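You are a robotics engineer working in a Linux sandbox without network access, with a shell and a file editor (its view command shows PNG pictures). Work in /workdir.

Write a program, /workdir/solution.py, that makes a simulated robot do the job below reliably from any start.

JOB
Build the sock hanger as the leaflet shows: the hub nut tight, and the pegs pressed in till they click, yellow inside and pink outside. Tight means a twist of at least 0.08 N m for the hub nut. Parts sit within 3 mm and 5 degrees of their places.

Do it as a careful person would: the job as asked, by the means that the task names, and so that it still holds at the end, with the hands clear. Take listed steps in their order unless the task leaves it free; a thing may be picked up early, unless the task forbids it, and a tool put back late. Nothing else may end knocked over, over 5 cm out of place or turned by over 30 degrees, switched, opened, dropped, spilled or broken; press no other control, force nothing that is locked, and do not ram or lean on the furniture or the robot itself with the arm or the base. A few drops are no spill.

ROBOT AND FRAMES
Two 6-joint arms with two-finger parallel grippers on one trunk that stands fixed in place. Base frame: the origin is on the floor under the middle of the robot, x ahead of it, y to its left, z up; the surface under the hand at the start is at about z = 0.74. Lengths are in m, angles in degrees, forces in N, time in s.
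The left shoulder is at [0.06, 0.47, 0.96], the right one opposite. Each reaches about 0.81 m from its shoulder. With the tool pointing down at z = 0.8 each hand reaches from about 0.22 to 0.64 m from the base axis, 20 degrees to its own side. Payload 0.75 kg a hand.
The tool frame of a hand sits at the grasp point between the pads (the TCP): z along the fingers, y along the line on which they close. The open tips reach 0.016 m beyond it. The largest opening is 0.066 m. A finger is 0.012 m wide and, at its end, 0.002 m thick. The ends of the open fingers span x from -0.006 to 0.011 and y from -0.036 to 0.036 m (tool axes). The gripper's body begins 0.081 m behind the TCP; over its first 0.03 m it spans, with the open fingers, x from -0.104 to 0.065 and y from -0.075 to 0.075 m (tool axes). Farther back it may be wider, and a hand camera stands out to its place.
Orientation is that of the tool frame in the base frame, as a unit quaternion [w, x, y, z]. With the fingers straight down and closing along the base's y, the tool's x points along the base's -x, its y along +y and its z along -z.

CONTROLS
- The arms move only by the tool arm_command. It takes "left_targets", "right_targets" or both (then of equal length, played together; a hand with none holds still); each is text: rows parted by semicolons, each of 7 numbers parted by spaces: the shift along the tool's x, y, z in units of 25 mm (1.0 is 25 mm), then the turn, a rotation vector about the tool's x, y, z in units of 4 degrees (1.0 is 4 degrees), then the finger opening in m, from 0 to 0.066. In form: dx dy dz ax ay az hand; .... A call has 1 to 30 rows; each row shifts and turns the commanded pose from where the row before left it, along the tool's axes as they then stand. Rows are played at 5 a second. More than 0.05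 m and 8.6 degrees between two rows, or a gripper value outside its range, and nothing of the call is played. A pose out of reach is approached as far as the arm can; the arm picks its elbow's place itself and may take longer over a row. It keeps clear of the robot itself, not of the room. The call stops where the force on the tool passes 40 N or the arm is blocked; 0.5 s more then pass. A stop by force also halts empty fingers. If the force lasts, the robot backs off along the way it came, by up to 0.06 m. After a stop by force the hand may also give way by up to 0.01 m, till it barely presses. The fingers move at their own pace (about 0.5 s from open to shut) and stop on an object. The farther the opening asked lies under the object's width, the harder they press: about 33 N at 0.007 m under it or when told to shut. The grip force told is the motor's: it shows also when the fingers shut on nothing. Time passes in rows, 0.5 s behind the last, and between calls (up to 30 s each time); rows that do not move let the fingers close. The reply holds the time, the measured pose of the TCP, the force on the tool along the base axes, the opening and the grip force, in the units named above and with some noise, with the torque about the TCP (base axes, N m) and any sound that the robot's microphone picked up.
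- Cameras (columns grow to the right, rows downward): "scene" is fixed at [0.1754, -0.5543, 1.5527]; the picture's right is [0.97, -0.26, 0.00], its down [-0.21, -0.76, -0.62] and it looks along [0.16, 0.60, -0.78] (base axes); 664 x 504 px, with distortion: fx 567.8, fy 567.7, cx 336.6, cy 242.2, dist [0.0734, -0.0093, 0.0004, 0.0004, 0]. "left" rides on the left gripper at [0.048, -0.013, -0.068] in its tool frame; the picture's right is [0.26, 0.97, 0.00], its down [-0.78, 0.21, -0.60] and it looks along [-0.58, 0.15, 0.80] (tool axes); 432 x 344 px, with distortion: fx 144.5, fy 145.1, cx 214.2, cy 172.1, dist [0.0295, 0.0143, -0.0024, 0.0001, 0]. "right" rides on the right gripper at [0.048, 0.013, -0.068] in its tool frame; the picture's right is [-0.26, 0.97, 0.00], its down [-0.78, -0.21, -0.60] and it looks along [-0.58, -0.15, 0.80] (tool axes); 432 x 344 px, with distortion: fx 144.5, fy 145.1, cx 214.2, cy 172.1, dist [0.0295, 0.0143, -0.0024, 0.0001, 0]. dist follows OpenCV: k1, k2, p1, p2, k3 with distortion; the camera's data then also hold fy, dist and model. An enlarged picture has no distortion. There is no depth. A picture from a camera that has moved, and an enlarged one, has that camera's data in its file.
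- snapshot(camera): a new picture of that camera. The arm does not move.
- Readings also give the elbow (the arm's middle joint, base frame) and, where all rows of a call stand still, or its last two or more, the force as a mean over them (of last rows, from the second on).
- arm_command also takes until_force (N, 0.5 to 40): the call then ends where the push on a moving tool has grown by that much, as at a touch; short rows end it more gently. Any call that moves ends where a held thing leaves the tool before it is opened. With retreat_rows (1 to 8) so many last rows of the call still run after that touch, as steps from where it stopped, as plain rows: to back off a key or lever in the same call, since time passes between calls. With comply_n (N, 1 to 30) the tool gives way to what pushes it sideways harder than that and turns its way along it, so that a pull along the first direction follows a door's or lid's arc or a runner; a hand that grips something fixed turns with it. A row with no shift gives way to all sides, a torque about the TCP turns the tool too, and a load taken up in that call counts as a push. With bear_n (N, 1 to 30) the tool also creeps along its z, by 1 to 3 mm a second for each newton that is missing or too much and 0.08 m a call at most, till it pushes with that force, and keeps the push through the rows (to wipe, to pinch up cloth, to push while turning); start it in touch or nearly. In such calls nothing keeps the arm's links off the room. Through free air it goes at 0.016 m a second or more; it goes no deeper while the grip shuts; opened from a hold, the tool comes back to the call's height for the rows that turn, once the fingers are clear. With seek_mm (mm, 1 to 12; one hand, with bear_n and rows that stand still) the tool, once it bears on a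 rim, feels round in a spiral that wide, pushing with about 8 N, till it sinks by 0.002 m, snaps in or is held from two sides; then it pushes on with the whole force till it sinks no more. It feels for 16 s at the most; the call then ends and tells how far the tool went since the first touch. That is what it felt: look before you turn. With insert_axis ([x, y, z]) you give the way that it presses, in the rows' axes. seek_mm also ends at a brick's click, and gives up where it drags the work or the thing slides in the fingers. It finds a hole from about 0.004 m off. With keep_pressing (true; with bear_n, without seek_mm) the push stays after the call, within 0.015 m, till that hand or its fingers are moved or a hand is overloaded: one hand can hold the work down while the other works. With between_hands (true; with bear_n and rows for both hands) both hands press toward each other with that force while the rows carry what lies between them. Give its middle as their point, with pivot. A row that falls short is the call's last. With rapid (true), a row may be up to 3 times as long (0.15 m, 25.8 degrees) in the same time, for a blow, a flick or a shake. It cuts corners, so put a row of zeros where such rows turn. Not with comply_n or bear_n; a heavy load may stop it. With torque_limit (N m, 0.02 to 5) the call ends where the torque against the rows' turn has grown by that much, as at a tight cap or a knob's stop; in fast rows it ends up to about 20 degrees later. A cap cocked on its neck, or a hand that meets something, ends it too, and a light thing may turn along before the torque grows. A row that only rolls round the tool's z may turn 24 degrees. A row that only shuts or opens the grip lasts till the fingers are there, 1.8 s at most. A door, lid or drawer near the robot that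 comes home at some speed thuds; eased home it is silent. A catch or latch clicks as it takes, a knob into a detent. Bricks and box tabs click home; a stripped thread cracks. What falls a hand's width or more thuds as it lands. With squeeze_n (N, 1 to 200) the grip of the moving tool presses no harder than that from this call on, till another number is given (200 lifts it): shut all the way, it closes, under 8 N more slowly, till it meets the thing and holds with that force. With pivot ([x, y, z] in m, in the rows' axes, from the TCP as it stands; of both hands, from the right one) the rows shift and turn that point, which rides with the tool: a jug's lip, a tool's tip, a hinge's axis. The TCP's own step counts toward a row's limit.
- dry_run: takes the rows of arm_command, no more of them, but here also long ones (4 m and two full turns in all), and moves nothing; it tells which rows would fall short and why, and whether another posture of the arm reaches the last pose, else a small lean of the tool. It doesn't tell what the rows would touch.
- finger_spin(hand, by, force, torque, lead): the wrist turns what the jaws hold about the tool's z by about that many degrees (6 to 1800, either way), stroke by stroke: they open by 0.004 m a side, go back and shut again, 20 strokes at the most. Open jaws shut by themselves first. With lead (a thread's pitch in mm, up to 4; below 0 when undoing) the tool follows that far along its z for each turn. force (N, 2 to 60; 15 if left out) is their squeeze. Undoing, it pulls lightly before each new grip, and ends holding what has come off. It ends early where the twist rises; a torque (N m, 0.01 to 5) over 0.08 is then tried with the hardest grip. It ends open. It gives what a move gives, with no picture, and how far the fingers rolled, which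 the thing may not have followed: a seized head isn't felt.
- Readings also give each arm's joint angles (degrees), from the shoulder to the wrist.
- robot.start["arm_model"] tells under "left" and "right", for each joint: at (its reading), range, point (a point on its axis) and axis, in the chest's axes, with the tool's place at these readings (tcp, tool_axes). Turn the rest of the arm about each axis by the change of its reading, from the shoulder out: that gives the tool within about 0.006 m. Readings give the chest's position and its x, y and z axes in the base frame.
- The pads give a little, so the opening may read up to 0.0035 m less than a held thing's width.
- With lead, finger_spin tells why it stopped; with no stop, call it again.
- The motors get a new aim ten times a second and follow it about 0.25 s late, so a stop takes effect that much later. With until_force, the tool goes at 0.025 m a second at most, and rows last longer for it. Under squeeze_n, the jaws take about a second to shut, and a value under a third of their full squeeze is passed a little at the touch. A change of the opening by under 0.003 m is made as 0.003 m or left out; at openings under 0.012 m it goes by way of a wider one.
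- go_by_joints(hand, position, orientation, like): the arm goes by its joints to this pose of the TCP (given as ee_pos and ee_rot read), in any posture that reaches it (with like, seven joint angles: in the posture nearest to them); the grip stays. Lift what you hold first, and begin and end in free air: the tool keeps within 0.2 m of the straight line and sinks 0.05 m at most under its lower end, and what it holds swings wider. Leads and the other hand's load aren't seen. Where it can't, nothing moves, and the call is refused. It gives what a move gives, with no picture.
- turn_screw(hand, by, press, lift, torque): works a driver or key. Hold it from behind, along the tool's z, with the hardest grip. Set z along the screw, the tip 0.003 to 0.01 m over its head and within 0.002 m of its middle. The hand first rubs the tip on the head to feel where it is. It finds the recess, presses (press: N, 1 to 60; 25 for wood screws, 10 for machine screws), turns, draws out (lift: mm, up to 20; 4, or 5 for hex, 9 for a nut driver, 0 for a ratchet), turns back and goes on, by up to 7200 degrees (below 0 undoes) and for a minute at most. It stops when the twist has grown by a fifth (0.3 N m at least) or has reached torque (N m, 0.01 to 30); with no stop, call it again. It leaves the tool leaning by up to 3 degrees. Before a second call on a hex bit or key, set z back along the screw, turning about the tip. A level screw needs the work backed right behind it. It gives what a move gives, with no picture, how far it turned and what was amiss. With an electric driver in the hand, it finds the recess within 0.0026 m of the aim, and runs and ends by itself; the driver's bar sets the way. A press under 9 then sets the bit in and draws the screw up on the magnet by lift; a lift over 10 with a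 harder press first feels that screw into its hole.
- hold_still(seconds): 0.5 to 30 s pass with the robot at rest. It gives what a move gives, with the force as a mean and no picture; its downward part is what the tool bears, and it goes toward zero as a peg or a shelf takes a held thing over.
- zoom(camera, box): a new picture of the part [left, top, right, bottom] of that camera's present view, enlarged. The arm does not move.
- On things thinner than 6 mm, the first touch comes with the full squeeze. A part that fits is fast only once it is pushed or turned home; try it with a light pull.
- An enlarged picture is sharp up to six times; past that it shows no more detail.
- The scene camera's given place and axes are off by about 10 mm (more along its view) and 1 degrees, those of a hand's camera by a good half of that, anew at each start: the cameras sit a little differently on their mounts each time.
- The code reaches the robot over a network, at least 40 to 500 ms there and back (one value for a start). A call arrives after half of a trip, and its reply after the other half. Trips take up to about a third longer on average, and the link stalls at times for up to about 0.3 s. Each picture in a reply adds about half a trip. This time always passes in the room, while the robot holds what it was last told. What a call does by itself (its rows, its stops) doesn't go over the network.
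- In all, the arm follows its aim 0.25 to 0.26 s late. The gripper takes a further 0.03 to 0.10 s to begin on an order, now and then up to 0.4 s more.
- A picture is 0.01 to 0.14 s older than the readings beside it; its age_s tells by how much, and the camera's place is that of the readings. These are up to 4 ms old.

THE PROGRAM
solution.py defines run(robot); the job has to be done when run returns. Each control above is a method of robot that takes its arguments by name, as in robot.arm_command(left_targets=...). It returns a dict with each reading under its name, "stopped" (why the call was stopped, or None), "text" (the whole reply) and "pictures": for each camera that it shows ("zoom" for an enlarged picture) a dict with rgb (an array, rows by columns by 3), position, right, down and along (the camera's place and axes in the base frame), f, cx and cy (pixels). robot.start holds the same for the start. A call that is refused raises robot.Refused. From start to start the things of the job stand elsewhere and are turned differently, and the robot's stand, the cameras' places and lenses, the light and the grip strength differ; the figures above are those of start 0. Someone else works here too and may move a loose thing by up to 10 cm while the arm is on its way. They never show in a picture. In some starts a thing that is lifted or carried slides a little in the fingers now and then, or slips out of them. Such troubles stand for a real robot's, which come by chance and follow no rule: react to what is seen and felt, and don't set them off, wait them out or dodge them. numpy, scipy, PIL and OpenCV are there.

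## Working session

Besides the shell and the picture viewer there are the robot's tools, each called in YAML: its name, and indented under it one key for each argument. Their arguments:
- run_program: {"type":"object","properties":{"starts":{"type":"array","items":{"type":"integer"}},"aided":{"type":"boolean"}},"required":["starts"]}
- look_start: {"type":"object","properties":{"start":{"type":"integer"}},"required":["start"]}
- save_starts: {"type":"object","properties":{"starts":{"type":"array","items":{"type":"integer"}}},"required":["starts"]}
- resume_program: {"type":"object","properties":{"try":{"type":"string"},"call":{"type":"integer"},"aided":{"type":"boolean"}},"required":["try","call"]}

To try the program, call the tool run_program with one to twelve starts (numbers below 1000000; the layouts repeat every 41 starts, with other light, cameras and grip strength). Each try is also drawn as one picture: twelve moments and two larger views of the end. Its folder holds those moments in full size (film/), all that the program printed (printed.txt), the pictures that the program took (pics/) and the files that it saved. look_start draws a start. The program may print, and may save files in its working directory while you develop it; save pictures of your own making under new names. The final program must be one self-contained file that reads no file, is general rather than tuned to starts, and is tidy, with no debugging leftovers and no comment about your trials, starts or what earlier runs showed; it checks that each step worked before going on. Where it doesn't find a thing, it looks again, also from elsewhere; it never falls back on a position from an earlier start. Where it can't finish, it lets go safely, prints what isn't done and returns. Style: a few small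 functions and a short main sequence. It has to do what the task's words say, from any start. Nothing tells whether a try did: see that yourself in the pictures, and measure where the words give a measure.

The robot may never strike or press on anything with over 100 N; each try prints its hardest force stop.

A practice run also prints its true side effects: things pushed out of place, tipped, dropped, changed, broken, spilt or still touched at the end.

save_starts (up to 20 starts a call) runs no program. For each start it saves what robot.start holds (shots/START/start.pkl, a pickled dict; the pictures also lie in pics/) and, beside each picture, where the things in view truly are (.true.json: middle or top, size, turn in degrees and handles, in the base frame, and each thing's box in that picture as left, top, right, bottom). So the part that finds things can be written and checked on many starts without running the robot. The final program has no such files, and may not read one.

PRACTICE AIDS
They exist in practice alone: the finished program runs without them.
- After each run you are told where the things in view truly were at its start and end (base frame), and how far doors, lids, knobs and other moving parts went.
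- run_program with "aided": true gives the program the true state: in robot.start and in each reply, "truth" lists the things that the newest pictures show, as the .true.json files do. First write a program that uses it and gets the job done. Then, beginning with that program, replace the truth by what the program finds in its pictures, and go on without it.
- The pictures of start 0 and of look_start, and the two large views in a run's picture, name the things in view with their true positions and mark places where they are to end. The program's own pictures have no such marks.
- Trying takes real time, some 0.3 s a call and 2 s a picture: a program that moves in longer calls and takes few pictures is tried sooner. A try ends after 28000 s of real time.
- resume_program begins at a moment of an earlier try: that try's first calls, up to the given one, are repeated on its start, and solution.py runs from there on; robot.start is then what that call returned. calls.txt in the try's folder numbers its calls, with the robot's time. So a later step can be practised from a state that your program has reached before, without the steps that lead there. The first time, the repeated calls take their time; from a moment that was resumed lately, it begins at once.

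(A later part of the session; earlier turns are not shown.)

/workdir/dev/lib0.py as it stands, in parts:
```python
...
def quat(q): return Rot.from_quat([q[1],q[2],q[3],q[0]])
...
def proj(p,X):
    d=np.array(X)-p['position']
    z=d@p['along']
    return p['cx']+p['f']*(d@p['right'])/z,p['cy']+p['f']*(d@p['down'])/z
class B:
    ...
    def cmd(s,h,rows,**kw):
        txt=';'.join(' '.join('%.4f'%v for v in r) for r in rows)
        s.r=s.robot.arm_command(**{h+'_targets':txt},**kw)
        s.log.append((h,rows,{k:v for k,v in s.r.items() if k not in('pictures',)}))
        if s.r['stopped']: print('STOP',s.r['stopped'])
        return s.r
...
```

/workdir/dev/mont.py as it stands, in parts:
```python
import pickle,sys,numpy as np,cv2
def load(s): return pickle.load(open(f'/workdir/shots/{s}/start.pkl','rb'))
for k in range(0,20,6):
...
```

```bash
cd /workdir/runs/005_start16; ls . pics | grep -v json; head -62 printed.txt | awk '{ $1=$1; print }' | sed 's/T \[.*gap 0.066[0-9]* [0-9.-]*//' ; python3 -c "
import cv2,glob,numpy as np
f=sorted(glob.glob('pics/*.png'))[3:];print(f)
im=[cv2.imread(x) for x in f]
print([i.shape for i in im])
im=[cv2.resize(i,(648,516),interpolation=cv2.INTER_CUBIC) for i in im]
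cv2.imwrite('/workdir/dev/a.png',np.vstack([np.hstack([im[0],im[2],im[4]]),np.hstack([im[1],im[3],im[5]])]))
cv2.imwrite('/workdir/dev/b.png',np.vstack([np.hstack(im[6:8]),np.hstack(im[8:10])]))
"
```

```text
.:
calls.txt
film
film.png
log.pkl
pics
printed.txt
solution.py

pics:
000_left.png
000_right.png
000_scene.png
109_left.png
110_zoom.png
113_left.png
114_zoom.png
121_left.png
122_zoom.png
128_right.png
129_zoom.png
133_right.png
134_zoom.png
go 2.5 [0.3601, 0.1571, 0.906] [0.001, -0.002, 1.0, -0.005] F [0.7, -0.6, 2.5]  [46.0, 19.4, 0.0, 93.6, 0.4, 66.5, 46.0]
zero 3.7 [0.3603, 0.157, 0.9055] [0.001, -0.002, 1.0, -0.005] F [0.0, -0.9, 3.2]  [46.0, 19.4, 0.0, 93.7, 0.4, 66.4, 46.0]
zero 4.8 [0.3602, 0.1571, 0.9053] [0.001, -0.002, 1.0, -0.005] F [-0.2, 0.8, 2.1]  [46.0, 19.4, 0.0, 93.7, 0.4, 66.4, 46.0]
zero 5.9 [0.3601, 0.1573, 0.9051] [0.001, -0.002, 1.0, -0.004] F [0.9, -0.5, 2.2]  [46.0, 19.5, 0.0, 93.7, 0.4, 66.4, 46.0]
ax0 1 7.0 [0.3597, 0.1576, 0.9031] [-0.001, -0.002, 1.0, -0.004] F [-1.7, 0.7, 1.3]  [46.0, 19.7, 0.0, 93.8, 0.4, 66.4, 46.0]
ax0 1 8.2 [0.3602, 0.1581, 0.903] [-0.001, -0.002, 1.0, -0.003] F [-1.2, 0.6, 1.5]  [45.9, 19.7, 0.0, 93.8, 0.4, 66.4, 45.9]
ax0 1 9.3 [0.3606, 0.1584, 0.9023] [-0.002, -0.001, 1.0, -0.002] F [-3.8, 3.6, 0.0]  [45.9, 19.8, 0.0, 93.8, 0.4, 66.4, 45.8]
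ax0 1 10.4 [0.3607, 0.1587, 0.9015] [-0.003, -0.002, 1.0, -0.001] F [-2.6, 3.6, 0.4]  [45.8, 20.0, 0.0, 93.7, 0.4, 66.4, 45.8]
ax0 1 11.5 [0.3612, 0.159, 0.9011] [-0.004, -0.002, 1.0, -0.001] F [-4.5, 3.4, -1.2]  [45.8, 20.1, 0.0, 93.7, 0.4, 66.5, 45.7]
ax0 1 12.6 [0.3626, 0.1595, 0.9011] [-0.004, -0.002, 1.0, -0.001] F [-5.4, 4.5, -0.2]  [45.6, 20.2, 0.0, 93.4, 0.4, 66.6, 45.6]
ax0 1 13.8 [0.3642, 0.1601, 0.9014] [-0.004, -0.002, 1.0, 0.0] F [-4.3, 4.4, -0.9]  [45.4, 20.3, 0.0, 93.2, 0.4, 66.8, 45.4]
ax0 1 15.0 [0.3645, 0.1601, 0.9005] [-0.004, -0.002, 1.0, 0.0] F [-5.0, 3.5, -1.2]  [45.4, 20.4, 0.0, 93.1, 0.4, 66.8, 45.4]
ax0 -1 16.1 [0.3647, 0.16, 0.9006] [-0.004, -0.002, 1.0, 0.0] F [-4.1, 3.3, -0.1]  [45.4, 20.5, 0.0, 93.1, 0.4, 66.8, 45.4]
ax0 -1 17.2 [0.3648, 0.16, 0.9006] [-0.004, -0.002, 1.0, 0.0] F [-0.4, 0.6, -0.8]  [45.4, 20.5, 0.0, 93.1, 0.4, 66.8, 45.4]
ax0 -1 18.3 [0.3649, 0.1599, 0.9006] [-0.004, -0.002, 1.0, 0.0] F [0.4, -0.2, 0.6]  [45.3, 20.5, 0.0, 93.1, 0.4, 66.7, 45.4]
ax0 -1 19.5 [0.3649, 0.1598, 0.8997] [-0.003, -0.002, 1.0, -0.001] F [2.3, -2.2, 0.8]  [45.3, 20.5, 0.0, 93.2, 0.4, 66.4, 45.4]
ax0 -1 20.7 [0.3648, 0.1599, 0.8996] [-0.003, -0.002, 1.0, -0.001] F [2.7, -1.8, 0.5]  [45.4, 20.5, 0.0, 93.3, 0.4, 66.4, 45.4]
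ax0 -1 21.9 [0.3639, 0.1599, 0.8992] [-0.003, -0.002, 1.0, 0.0] F [3.8, -3.1, -0.1]  [45.5, 20.5, 0.0, 93.4, 0.4, 66.4, 45.4]
ax0 -1 22.9 [0.3636, 0.1601, 0.8989] [-0.003, -0.002, 1.0, 0.0] F [4.1, -3.0, 0.1]  [45.5, 20.4, 0.0, 93.5, 0.4, 66.4, 45.5]
ax0 -1 24.1 [0.3612, 0.1594, 0.8977] [-0.004, -0.001, 1.0, 0.001] F [4.1, -3.2, -0.2]  [45.7, 20.4, 0.0, 93.7, 0.4, 66.3, 45.7]
ax0 -1 25.2 [0.3598, 0.1595, 0.8968] [-0.005, -0.001, 1.0, 0.002] F [5.6, -4.4, -1.0]  [45.9, 20.4, 0.0, 93.9, 0.4, 66.2, 45.8]
ax0 -1 26.3 [0.3597, 0.1595, 0.8968] [-0.005, -0.001, 1.0, 0.002] F [5.2, -4.4, -0.7]  [45.9, 20.4, 0.0, 94.0, 0.4, 66.2, 45.8]
ax0 -1 27.4 [0.3579, 0.1597, 0.8951] [-0.006, -0.001, 1.0, 0.003] F [5.4, -4.2, -0.8]  [46.0, 20.4, 0.0, 94.4, 0.4, 66.0, 45.9]
ax0 -1 28.6 [0.357, 0.1601, 0.8948] [-0.007, -0.002, 1.0, 0.003] F [4.1, -4.8, -0.7]  [46.1, 20.3, 0.0, 94.6, 0.4, 66.0, 46.1]
ax0 -1 29.7 [0.3553, 0.1603, 0.8948] [-0.007, -0.002, 1.0, 0.003] F [5.0, -4.8, 0.0]  [46.2, 20.1, 0.0, 94.8, 0.4, 65.9, 46.2]
ax0 -1 30.8 [0.3544, 0.1597, 0.8944] [-0.007, -0.002, 1.0, 0.003] F [5.1, -5.0, -0.5]  [46.4, 20.1, 0.0, 95.0, 0.4, 65.8, 46.3]
ax0 1 31.9 [0.3542, 0.1596, 0.8944] [-0.007, -0.002, 1.0, 0.003] F [3.5, -3.2, -1.0]  [46.4, 20.1, 0.0, 95.0, 0.4, 65.8, 46.3]
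ax0 1 33.0 [0.354, 0.1598, 0.8945] [-0.007, -0.002, 1.0, 0.004] F [1.0, -1.5, -1.9]  [46.4, 20.1, 0.0, 95.0, 0.4, 65.9, 46.3]
ax0 1 34.2 [0.3541, 0.1599, 0.8947] [-0.007, -0.002, 1.0, 0.004] F [-0.4, -0.3, -1.4]  [46.4, 20.0, 0.0, 95.0, 0.4, 65.9, 46.3]
ax0 1 35.3 [0.3542, 0.1598, 0.8949] [-0.007, -0.002, 1.0, 0.003] F [-1.9, 1.1, -2.7]  [46.4, 20.0, 0.0, 95.0, 0.4, 65.9, 46.3]
ax0 1 36.4 [0.355, 0.16, 0.8958] [-0.007, -0.002, 1.0, 0.003] F [-2.4, 1.7, -1.3]  [46.3, 20.0, 0.0, 94.8, 0.3, 66.0, 46.3]
ax0 1 37.6 [0.356, 0.1598, 0.8963] [-0.006, -0.002, 1.0, 0.003] F [-3.2, 2.1, -1.8]  [46.2, 20.0, 0.0, 94.7, 0.3, 66.0, 46.2]
ax1 1 38.7 [0.3566, 0.1602, 0.8964] [-0.006, -0.002, 1.0, 0.003] F [-2.0, 0.2, -0.9]  [46.1, 20.0, 0.0, 94.6, 0.3, 66.0, 46.1]
ax1 1 39.8 [0.357, 0.1607, 0.8966] [-0.005, -0.001, 1.0, 0.003] F [1.3, -1.3, 0.4]  [46.0, 20.0, 0.0, 94.6, 0.3, 66.0, 46.0]
ax1 1 40.9 [0.3583, 0.1618, 0.8968] [-0.005, -0.002, 1.0, 0.003] F [2.5, -2.7, -1.4]  [45.8, 20.0, 0.0, 94.6, 0.3, 66.0, 45.8]
ax1 1 42.0 [0.3583, 0.1619, 0.8968] [-0.005, -0.002, 1.0, 0.003] F [4.7, -4.7, -0.3]  [45.8, 20.0, 0.0, 94.7, 0.3, 66.0, 45.7]
ax1 1 43.1 [0.358, 0.1626, 0.8962] [-0.006, -0.001, 1.0, 0.003] F [4.1, -5.4, -0.6]  [45.8, 20.0, 0.0, 94.8, 0.3, 66.0, 45.7]
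ax1 1 44.3 [0.3584, 0.1634, 0.8959] [-0.006, -0.002, 1.0, 0.003] F [4.6, -5.7, -0.3]  [45.6, 19.9, 0.0, 94.9, 0.3, 65.9, 45.6]
ax1 1 45.4 [0.3575, 0.1645, 0.8951] [-0.007, -0.002, 1.0, 0.003] F [4.4, -5.2, -1.1]  [45.6, 19.8, 0.0, 95.2, 0.3, 65.8, 45.6]
ax1 1 46.5 [0.3583, 0.1651, 0.8947] [-0.006, -0.002, 1.0, 0.003] F [3.9, -4.8, 0.0]  [45.5, 19.8, 0.0, 95.4, 0.3, 65.6, 45.5]
ax1 -1 47.6 [0.3583, 0.1653, 0.8948] [-0.006, -0.002, 1.0, 0.003] F [0.4, -2.6, -2.0]  [45.5, 19.8, 0.0, 95.4, 0.3, 65.6, 45.5]
ax1 -1 48.8 [0.3583, 0.1653, 0.8949] [-0.006, -0.002, 1.0, 0.003] F [2.0, -2.6, -1.5]  [45.5, 19.8, 0.0, 95.4, 0.3, 65.6, 45.5]
ax1 -1 49.9 [0.3582, 0.1654, 0.895] [-0.007, -0.002, 1.0, 0.004] F [-0.3, -0.3, -1.1]  [45.5, 19.8, 0.0, 95.4, 0.3, 65.7, 45.5]
ax1 -1 51.0 [0.3581, 0.1655, 0.8952] [-0.007, -0.002, 1.0, 0.004] F [-0.9, 0.0, -2.5]  [45.5, 19.7, 0.0, 95.4, 0.3, 65.8, 45.5]
ax1 -1 52.1 [0.3585, 0.1655, 0.8959] [-0.007, -0.002, 1.0, 0.004] F [-1.7, 3.4, -2.4]  [45.5, 19.7, 0.0, 95.2, 0.3, 65.9, 45.5]
ax1 -1 53.2 [0.3588, 0.1651, 0.8964] [-0.006, -0.002, 1.0, 0.002] F [-2.1, 3.2, -2.3]  [45.5, 19.7, 0.0, 95.1, 0.3, 65.9, 45.5]
ax1 -1 54.3 [0.3595, 0.1638, 0.8981] [-0.005, -0.002, 1.0, 0.002] F [-2.3, 3.3, -1.1]  [45.5, 19.7, 0.0, 94.8, 0.3, 66.1, 45.5]
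ax1 -1 55.5 [0.3595, 0.1635, 0.8982] [-0.005, -0.002, 1.0, 0.002] F [-2.7, 3.2, 0.0]  [45.5, 19.7, 0.0, 94.8, 0.3, 66.1, 45.5]
ax1 -1 56.5 [0.3591, 0.1621, 0.899] [-0.004, -0.001, 1.0, 0.001] F [-3.3, 3.6, -1.2]  [45.7, 19.7, 0.0, 94.6, 0.3, 66.1, 45.6]
ax1 -1 57.7 [0.3592, 0.1605, 0.9002] [-0.003, -0.001, 1.0, 0.0] F [-4.4, 3.8, -0.6]  [45.8, 19.8, 0.0, 94.3, 0.3, 66.2, 45.8]
ax1 -1 58.8 [0.3596, 0.1597, 0.9008] [-0.003, -0.001, 1.0, -0.001] F [-4.5, 5.4, -0.5]  [45.9, 19.8, 0.0, 94.1, 0.3, 66.3, 45.8]
ax1 -1 59.9 [0.3595, 0.159, 0.9013] [-0.003, -0.001, 1.0, -0.001] F [-3.6, 5.0, -0.5]  [45.9, 19.9, 0.0, 93.9, 0.3, 66.4, 45.9]
ax1 -1 61.0 [0.359, 0.1575, 0.9005] [-0.003, -0.001, 1.0, 0.0] F [-4.4, 4.9, -0.6]  [46.1, 20.1, 0.0, 93.7, 0.3, 66.4, 46.1]
ax1 -1 62.1 [0.3593, 0.1567, 0.9011] [-0.003, -0.002, 1.0, 0.0] F [-4.4, 5.1, 1.1]  [46.2, 20.2, 0.0, 93.5, 0.3, 66.6, 46.2]
ax1 1 63.3 [0.3588, 0.156, 0.9008] [-0.003, -0.001, 1.0, -0.001] F [-2.2, 1.9, -0.1]  [46.3, 20.2, 0.0, 93.5, 0.3, 66.6, 46.3]
ax1 1 64.4 [0.3589, 0.1558, 0.9009] [-0.003, -0.001, 1.0, -0.001] F [-0.7, 1.7, 1.0]  [46.3, 20.2, 0.0, 93.5, 0.3, 66.5, 46.3]
ax1 1 65.5 [0.359, 0.1558, 0.9008] [-0.003, -0.001, 1.0, -0.001] F [-1.1, 1.5, 0.8]  [46.3, 20.2, 0.0, 93.5, 0.3, 66.5, 46.3]
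ax1 1 66.6 [0.359, 0.1558, 0.9008] [-0.003, -0.001, 1.0, -0.001] F [-0.3, 0.4, 0.0]  [46.3, 20.2, 0.0, 93.5, 0.3, 66.5, 46.3]
ax1 1 67.8 [0.359, 0.1558, 0.9007] [-0.003, -0.001, 1.0, -0.001] F [2.4, -2.4, 1.0]  [46.3, 20.2, 0.0, 93.5, 0.3, 66.5, 46.3]
ax1 1 68.8 [0.3591, 0.1566, 0.9] [-0.003, -0.002, 1.0, 0.0] F [3.1, -1.9, 0.3]  [46.2, 20.2, 0.0, 93.7, 0.3, 66.4, 46.2]
ax2 1 69.9 [0.3585, 0.1575, 0.8993] [-0.004, -0.002, 1.0, 0.001] F [3.4, -4.2, -0.8]  [46.2, 20.2, 0.0, 93.8, 0.3, 66.4, 46.2]
ax2 1 71.1 [0.3583, 0.1577, 0.8992] [-0.004, -0.002, 1.0, 0.001] F [1.8, -1.5, -0.9]  [46.2, 20.2, 0.0, 93.8, 0.3, 66.4, 46.2]
['pics/109_left.png', 'pics/110_zoom.png', 'pics/113_left.png', 'pics/114_zoom.png', 'pics/121_left.png', 'pics/122_zoom.png', 'pics/128_right.png', 'pics/129_zoom.png', 'pics/133_right.png', 'pics/134_zoom.png']
[(344, 432, 3), (343, 432, 3), (344, 432, 3), (343, 432, 3), (344, 432, 3), (343, 432, 3), (344, 432, 3), (343, 432, 3), (344, 432, 3), (343, 432, 3)]
```

View /workdir/dev/a.png

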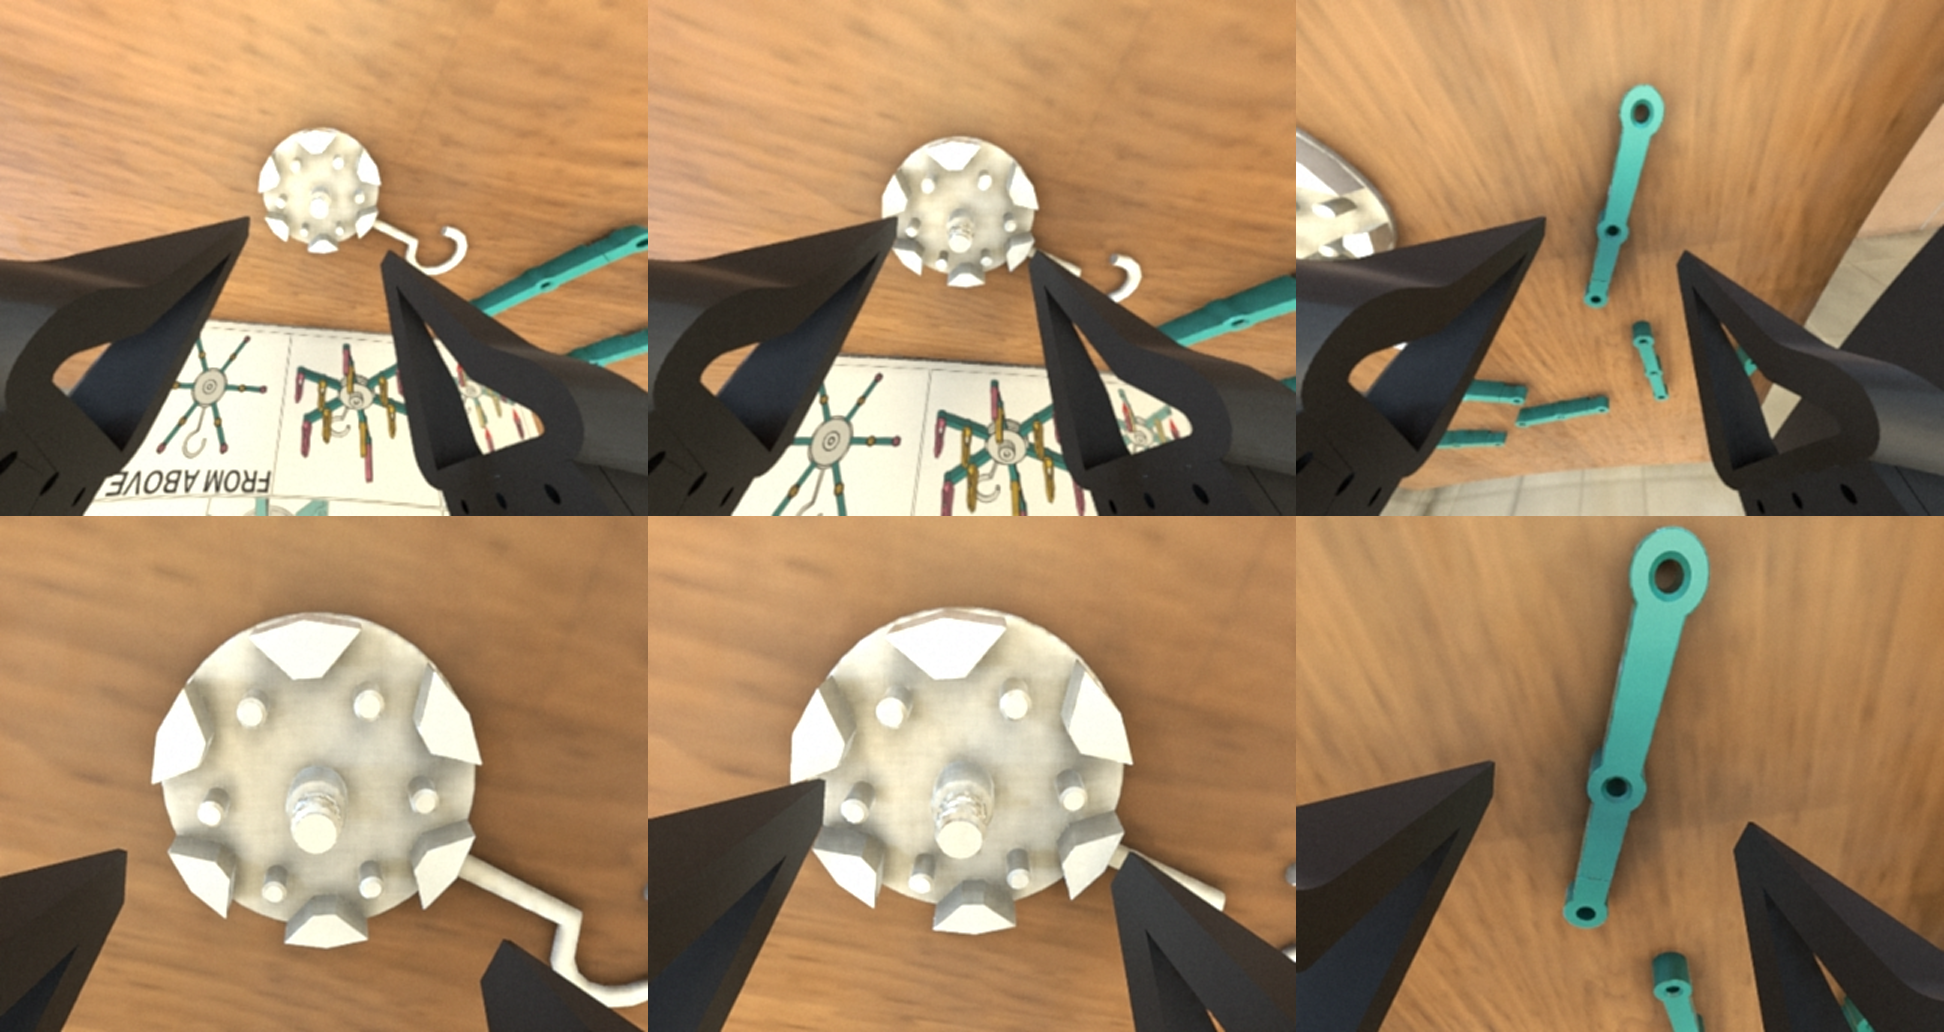

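View /workdir/dev/b.png

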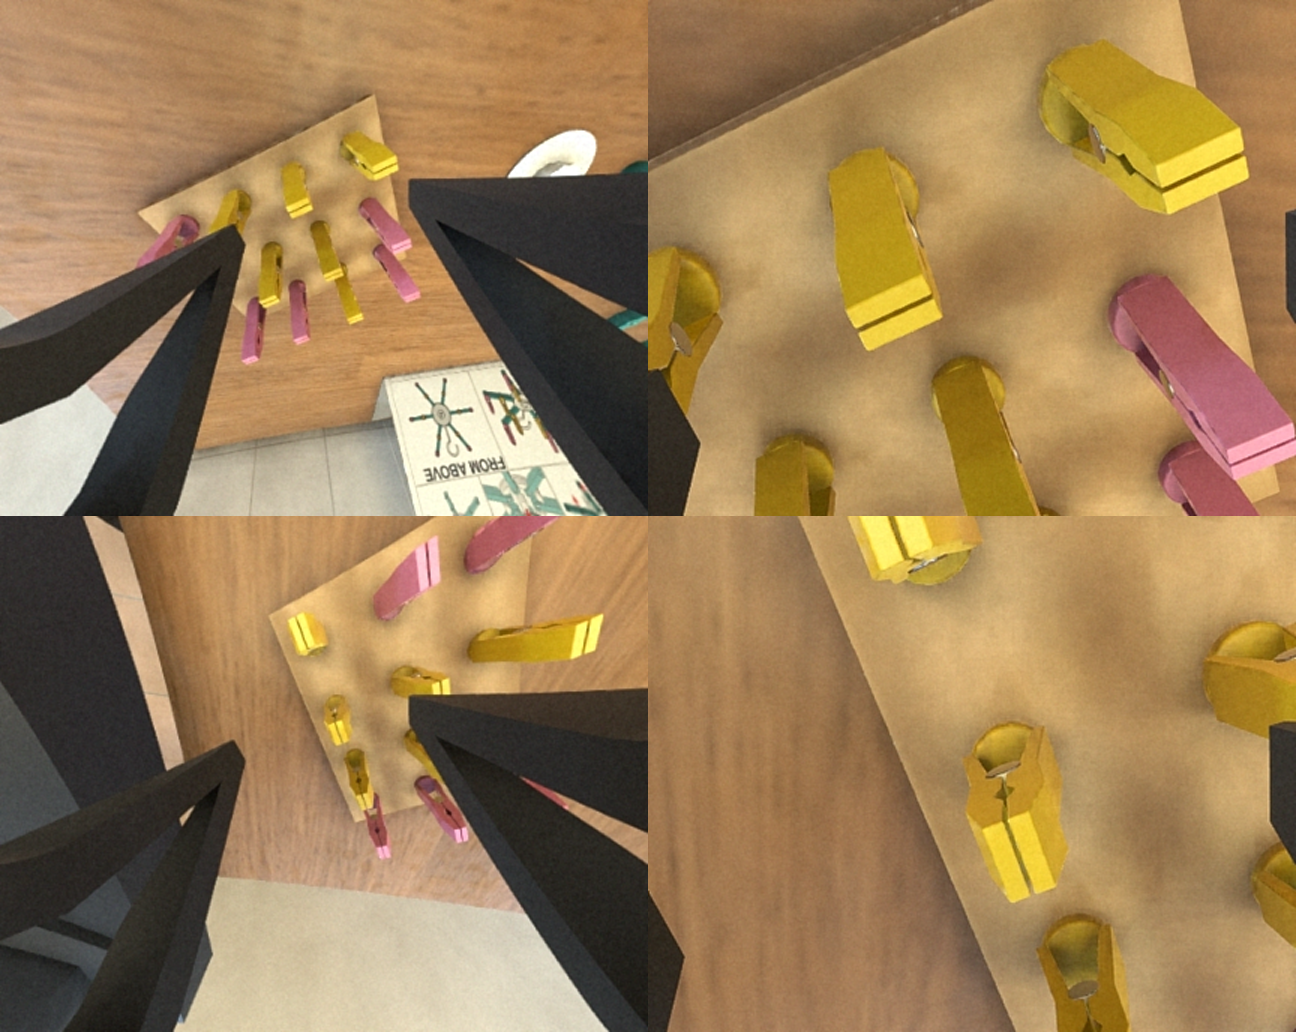

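```bash
cd /workdir; cat > dev/c1.py <<'E'
exec(open('/workdir/dev/lib0.py').read())
def load(s): return pickle.load(open(f'/workdir/shots/{s}/start.pkl','rb'))
ims=[]
def projd(p,X):
    d=np.array(X)-p['position']; c=np.array([d@p['right'],d@p['down'],d@p['along']])
    K=np.array([[p['f'],0,p['cx']],[0,p['fy'],p['cy']],[0,0,1]])
    return cv2.projectPoints(c[None],np.zeros(3),np.zeros(3),K,p['dist'])[0].ravel()
for s in range(40):
    d=load(s); o=[]
    for h in('left','right'):
        p=d['pictures'][h]; R=quat(d[h+'_ee_rot']); P=np.array(d[h+'_ee_pos'])
        o+= [R.inv().apply(p['position']-P),R.inv().apply(p['along']).round(3),p['f'],p['cx'],p['cy']]
        if s in(0,1,2,3,4,5,6,16):
            im=p['rgb'].copy()
            for y in(-.033,.033):
                for x in (-.006,.011):
                    u=projd(p,P+R.apply([x,y,.016])); cv2.circle(im,tuple(int(a) for a in u.round()),2,(0,255,0),-1)
            cv2.putText(im,f'{s}{h}',(10,30),0,1,(255,0,0),2);ims.append(im)
    if s<20: print(s,*o)
cv2.imwrite('/workdir/dev/a.png',np.vstack([np.hstack(ims[i:i+4]) for i in range(0,16,4)])[:,:,::-1])
E
python3 dev/c1.py
```

```text
0 [ 0.0481 -0.0126 -0.0685] [-0.575  0.152  0.804] 144.5 214.2 172.1 [ 0.0472  0.0124 -0.0679] [-0.576 -0.155  0.803] 144.5 214.2 172.1
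1 [ 0.0469 -0.013  -0.0679] [-0.577  0.154  0.802] 144.5 214.2 172.1 [ 0.0474  0.0132 -0.0681] [-0.578 -0.154  0.801] 144.5 214.2 172.1
2 [ 0.0469 -0.0126 -0.0681] [-0.576  0.155  0.803] 144.5 214.2 172.1 [ 0.0478  0.013  -0.0681] [-0.575 -0.152  0.804] 144.5 214.2 172.1
3 [ 0.0471 -0.0119 -0.0683] [-0.578  0.152  0.802] 144.5 214.2 172.1 [ 0.0479  0.0124 -0.0683] [-0.577 -0.153  0.802] 144.5 214.2 172.1
4 [ 0.0469 -0.0128 -0.0679] [-0.577  0.151  0.803] 144.5 214.2 172.1 [ 0.0478  0.0131 -0.0683] [-0.576 -0.154  0.803] 144.5 214.2 172.1
5 [ 0.0466 -0.0132 -0.0681] [-0.577  0.154  0.802] 144.5 214.2 172.1 [ 0.0479  0.0131 -0.0681] [-0.578 -0.151  0.802] 144.5 214.2 172.1
6 [ 0.0479 -0.0124 -0.0681] [-0.577  0.153  0.803] 144.5 214.2 172.1 [ 0.0472  0.0123 -0.0683] [-0.575 -0.154  0.803] 144.5 214.2 172.1
7 [ 0.0472 -0.0134 -0.0681] [-0.577  0.154  0.802] 144.5 214.2 172.1 [ 0.0472  0.013  -0.0683] [-0.578 -0.154  0.802] 144.5 214.2 172.1
8 [ 0.0482 -0.0125 -0.0679] [-0.577  0.153  0.802] 144.5 214.2 172.1 [ 0.0472  0.0124 -0.068 ] [-0.577 -0.153  0.802] 144.5 214.2 172.1
9 [ 0.0477 -0.0129 -0.0681] [-0.578  0.152  0.802] 144.5 214.2 172.1 [ 0.0468  0.0127 -0.0683] [-0.576 -0.155  0.802] 144.5 214.2 172.1
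10 [ 0.0477 -0.0119 -0.0678] [-0.576  0.154  0.802] 144.5 214.2 172.1 [ 0.048   0.0125 -0.068 ] [-0.577 -0.152  0.803] 144.5 214.2 172.1
11 [ 0.0482 -0.0129 -0.0682] [-0.576  0.153  0.803] 144.5 214.2 172.1 [ 0.0469  0.0121 -0.068 ] [-0.575 -0.152  0.804] 144.5 214.2 172.1
12 [ 0.0481 -0.0118 -0.0682] [-0.575  0.154  0.803] 144.5 214.2 172.1 [ 0.0478  0.012  -0.0683] [-0.575 -0.154  0.803] 144.5 214.2 172.1
13 [ 0.047  -0.0133 -0.0683] [-0.577  0.152  0.802] 144.5 214.2 172.1 [ 0.0476  0.0132 -0.0682] [-0.578 -0.154  0.801] 144.5 214.2 172.1
14 [ 0.0466 -0.0124 -0.0684] [-0.576  0.154  0.803] 144.5 214.2 172.1 [ 0.0481  0.0129 -0.0684] [-0.577 -0.152  0.803] 144.5 214.2 172.1
15 [ 0.048  -0.0136 -0.0684] [-0.576  0.154  0.803] 144.5 214.2 172.1 [ 0.0469  0.0128 -0.0681] [-0.576 -0.152  0.803] 144.5 214.2 172.1
16 [ 0.0481 -0.0126 -0.0681] [-0.575  0.153  0.804] 144.5 214.2 172.1 [ 0.0474  0.0121 -0.068 ] [-0.576 -0.154  0.803] 144.5 214.2 172.1
17 [ 0.0484 -0.0121 -0.0682] [-0.576  0.153  0.803] 144.5 214.2 172.1 [ 0.0479  0.0123 -0.0685] [-0.577 -0.154  0.802] 144.5 214.2 172.1
18 [ 0.0474 -0.0135 -0.0683] [-0.576  0.153  0.803] 144.5 214.2 172.1 [ 0.0472  0.0129 -0.0684] [-0.577 -0.153  0.802] 144.5 214.2 172.1
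19 [ 0.0475 -0.0133 -0.0682] [-0.577  0.153  0.803] 144.5 214.2 172.1 [ 0.0471  0.0127 -0.068 ] [-0.577 -0.153  0.802] 144.5 214.2 172.1
```

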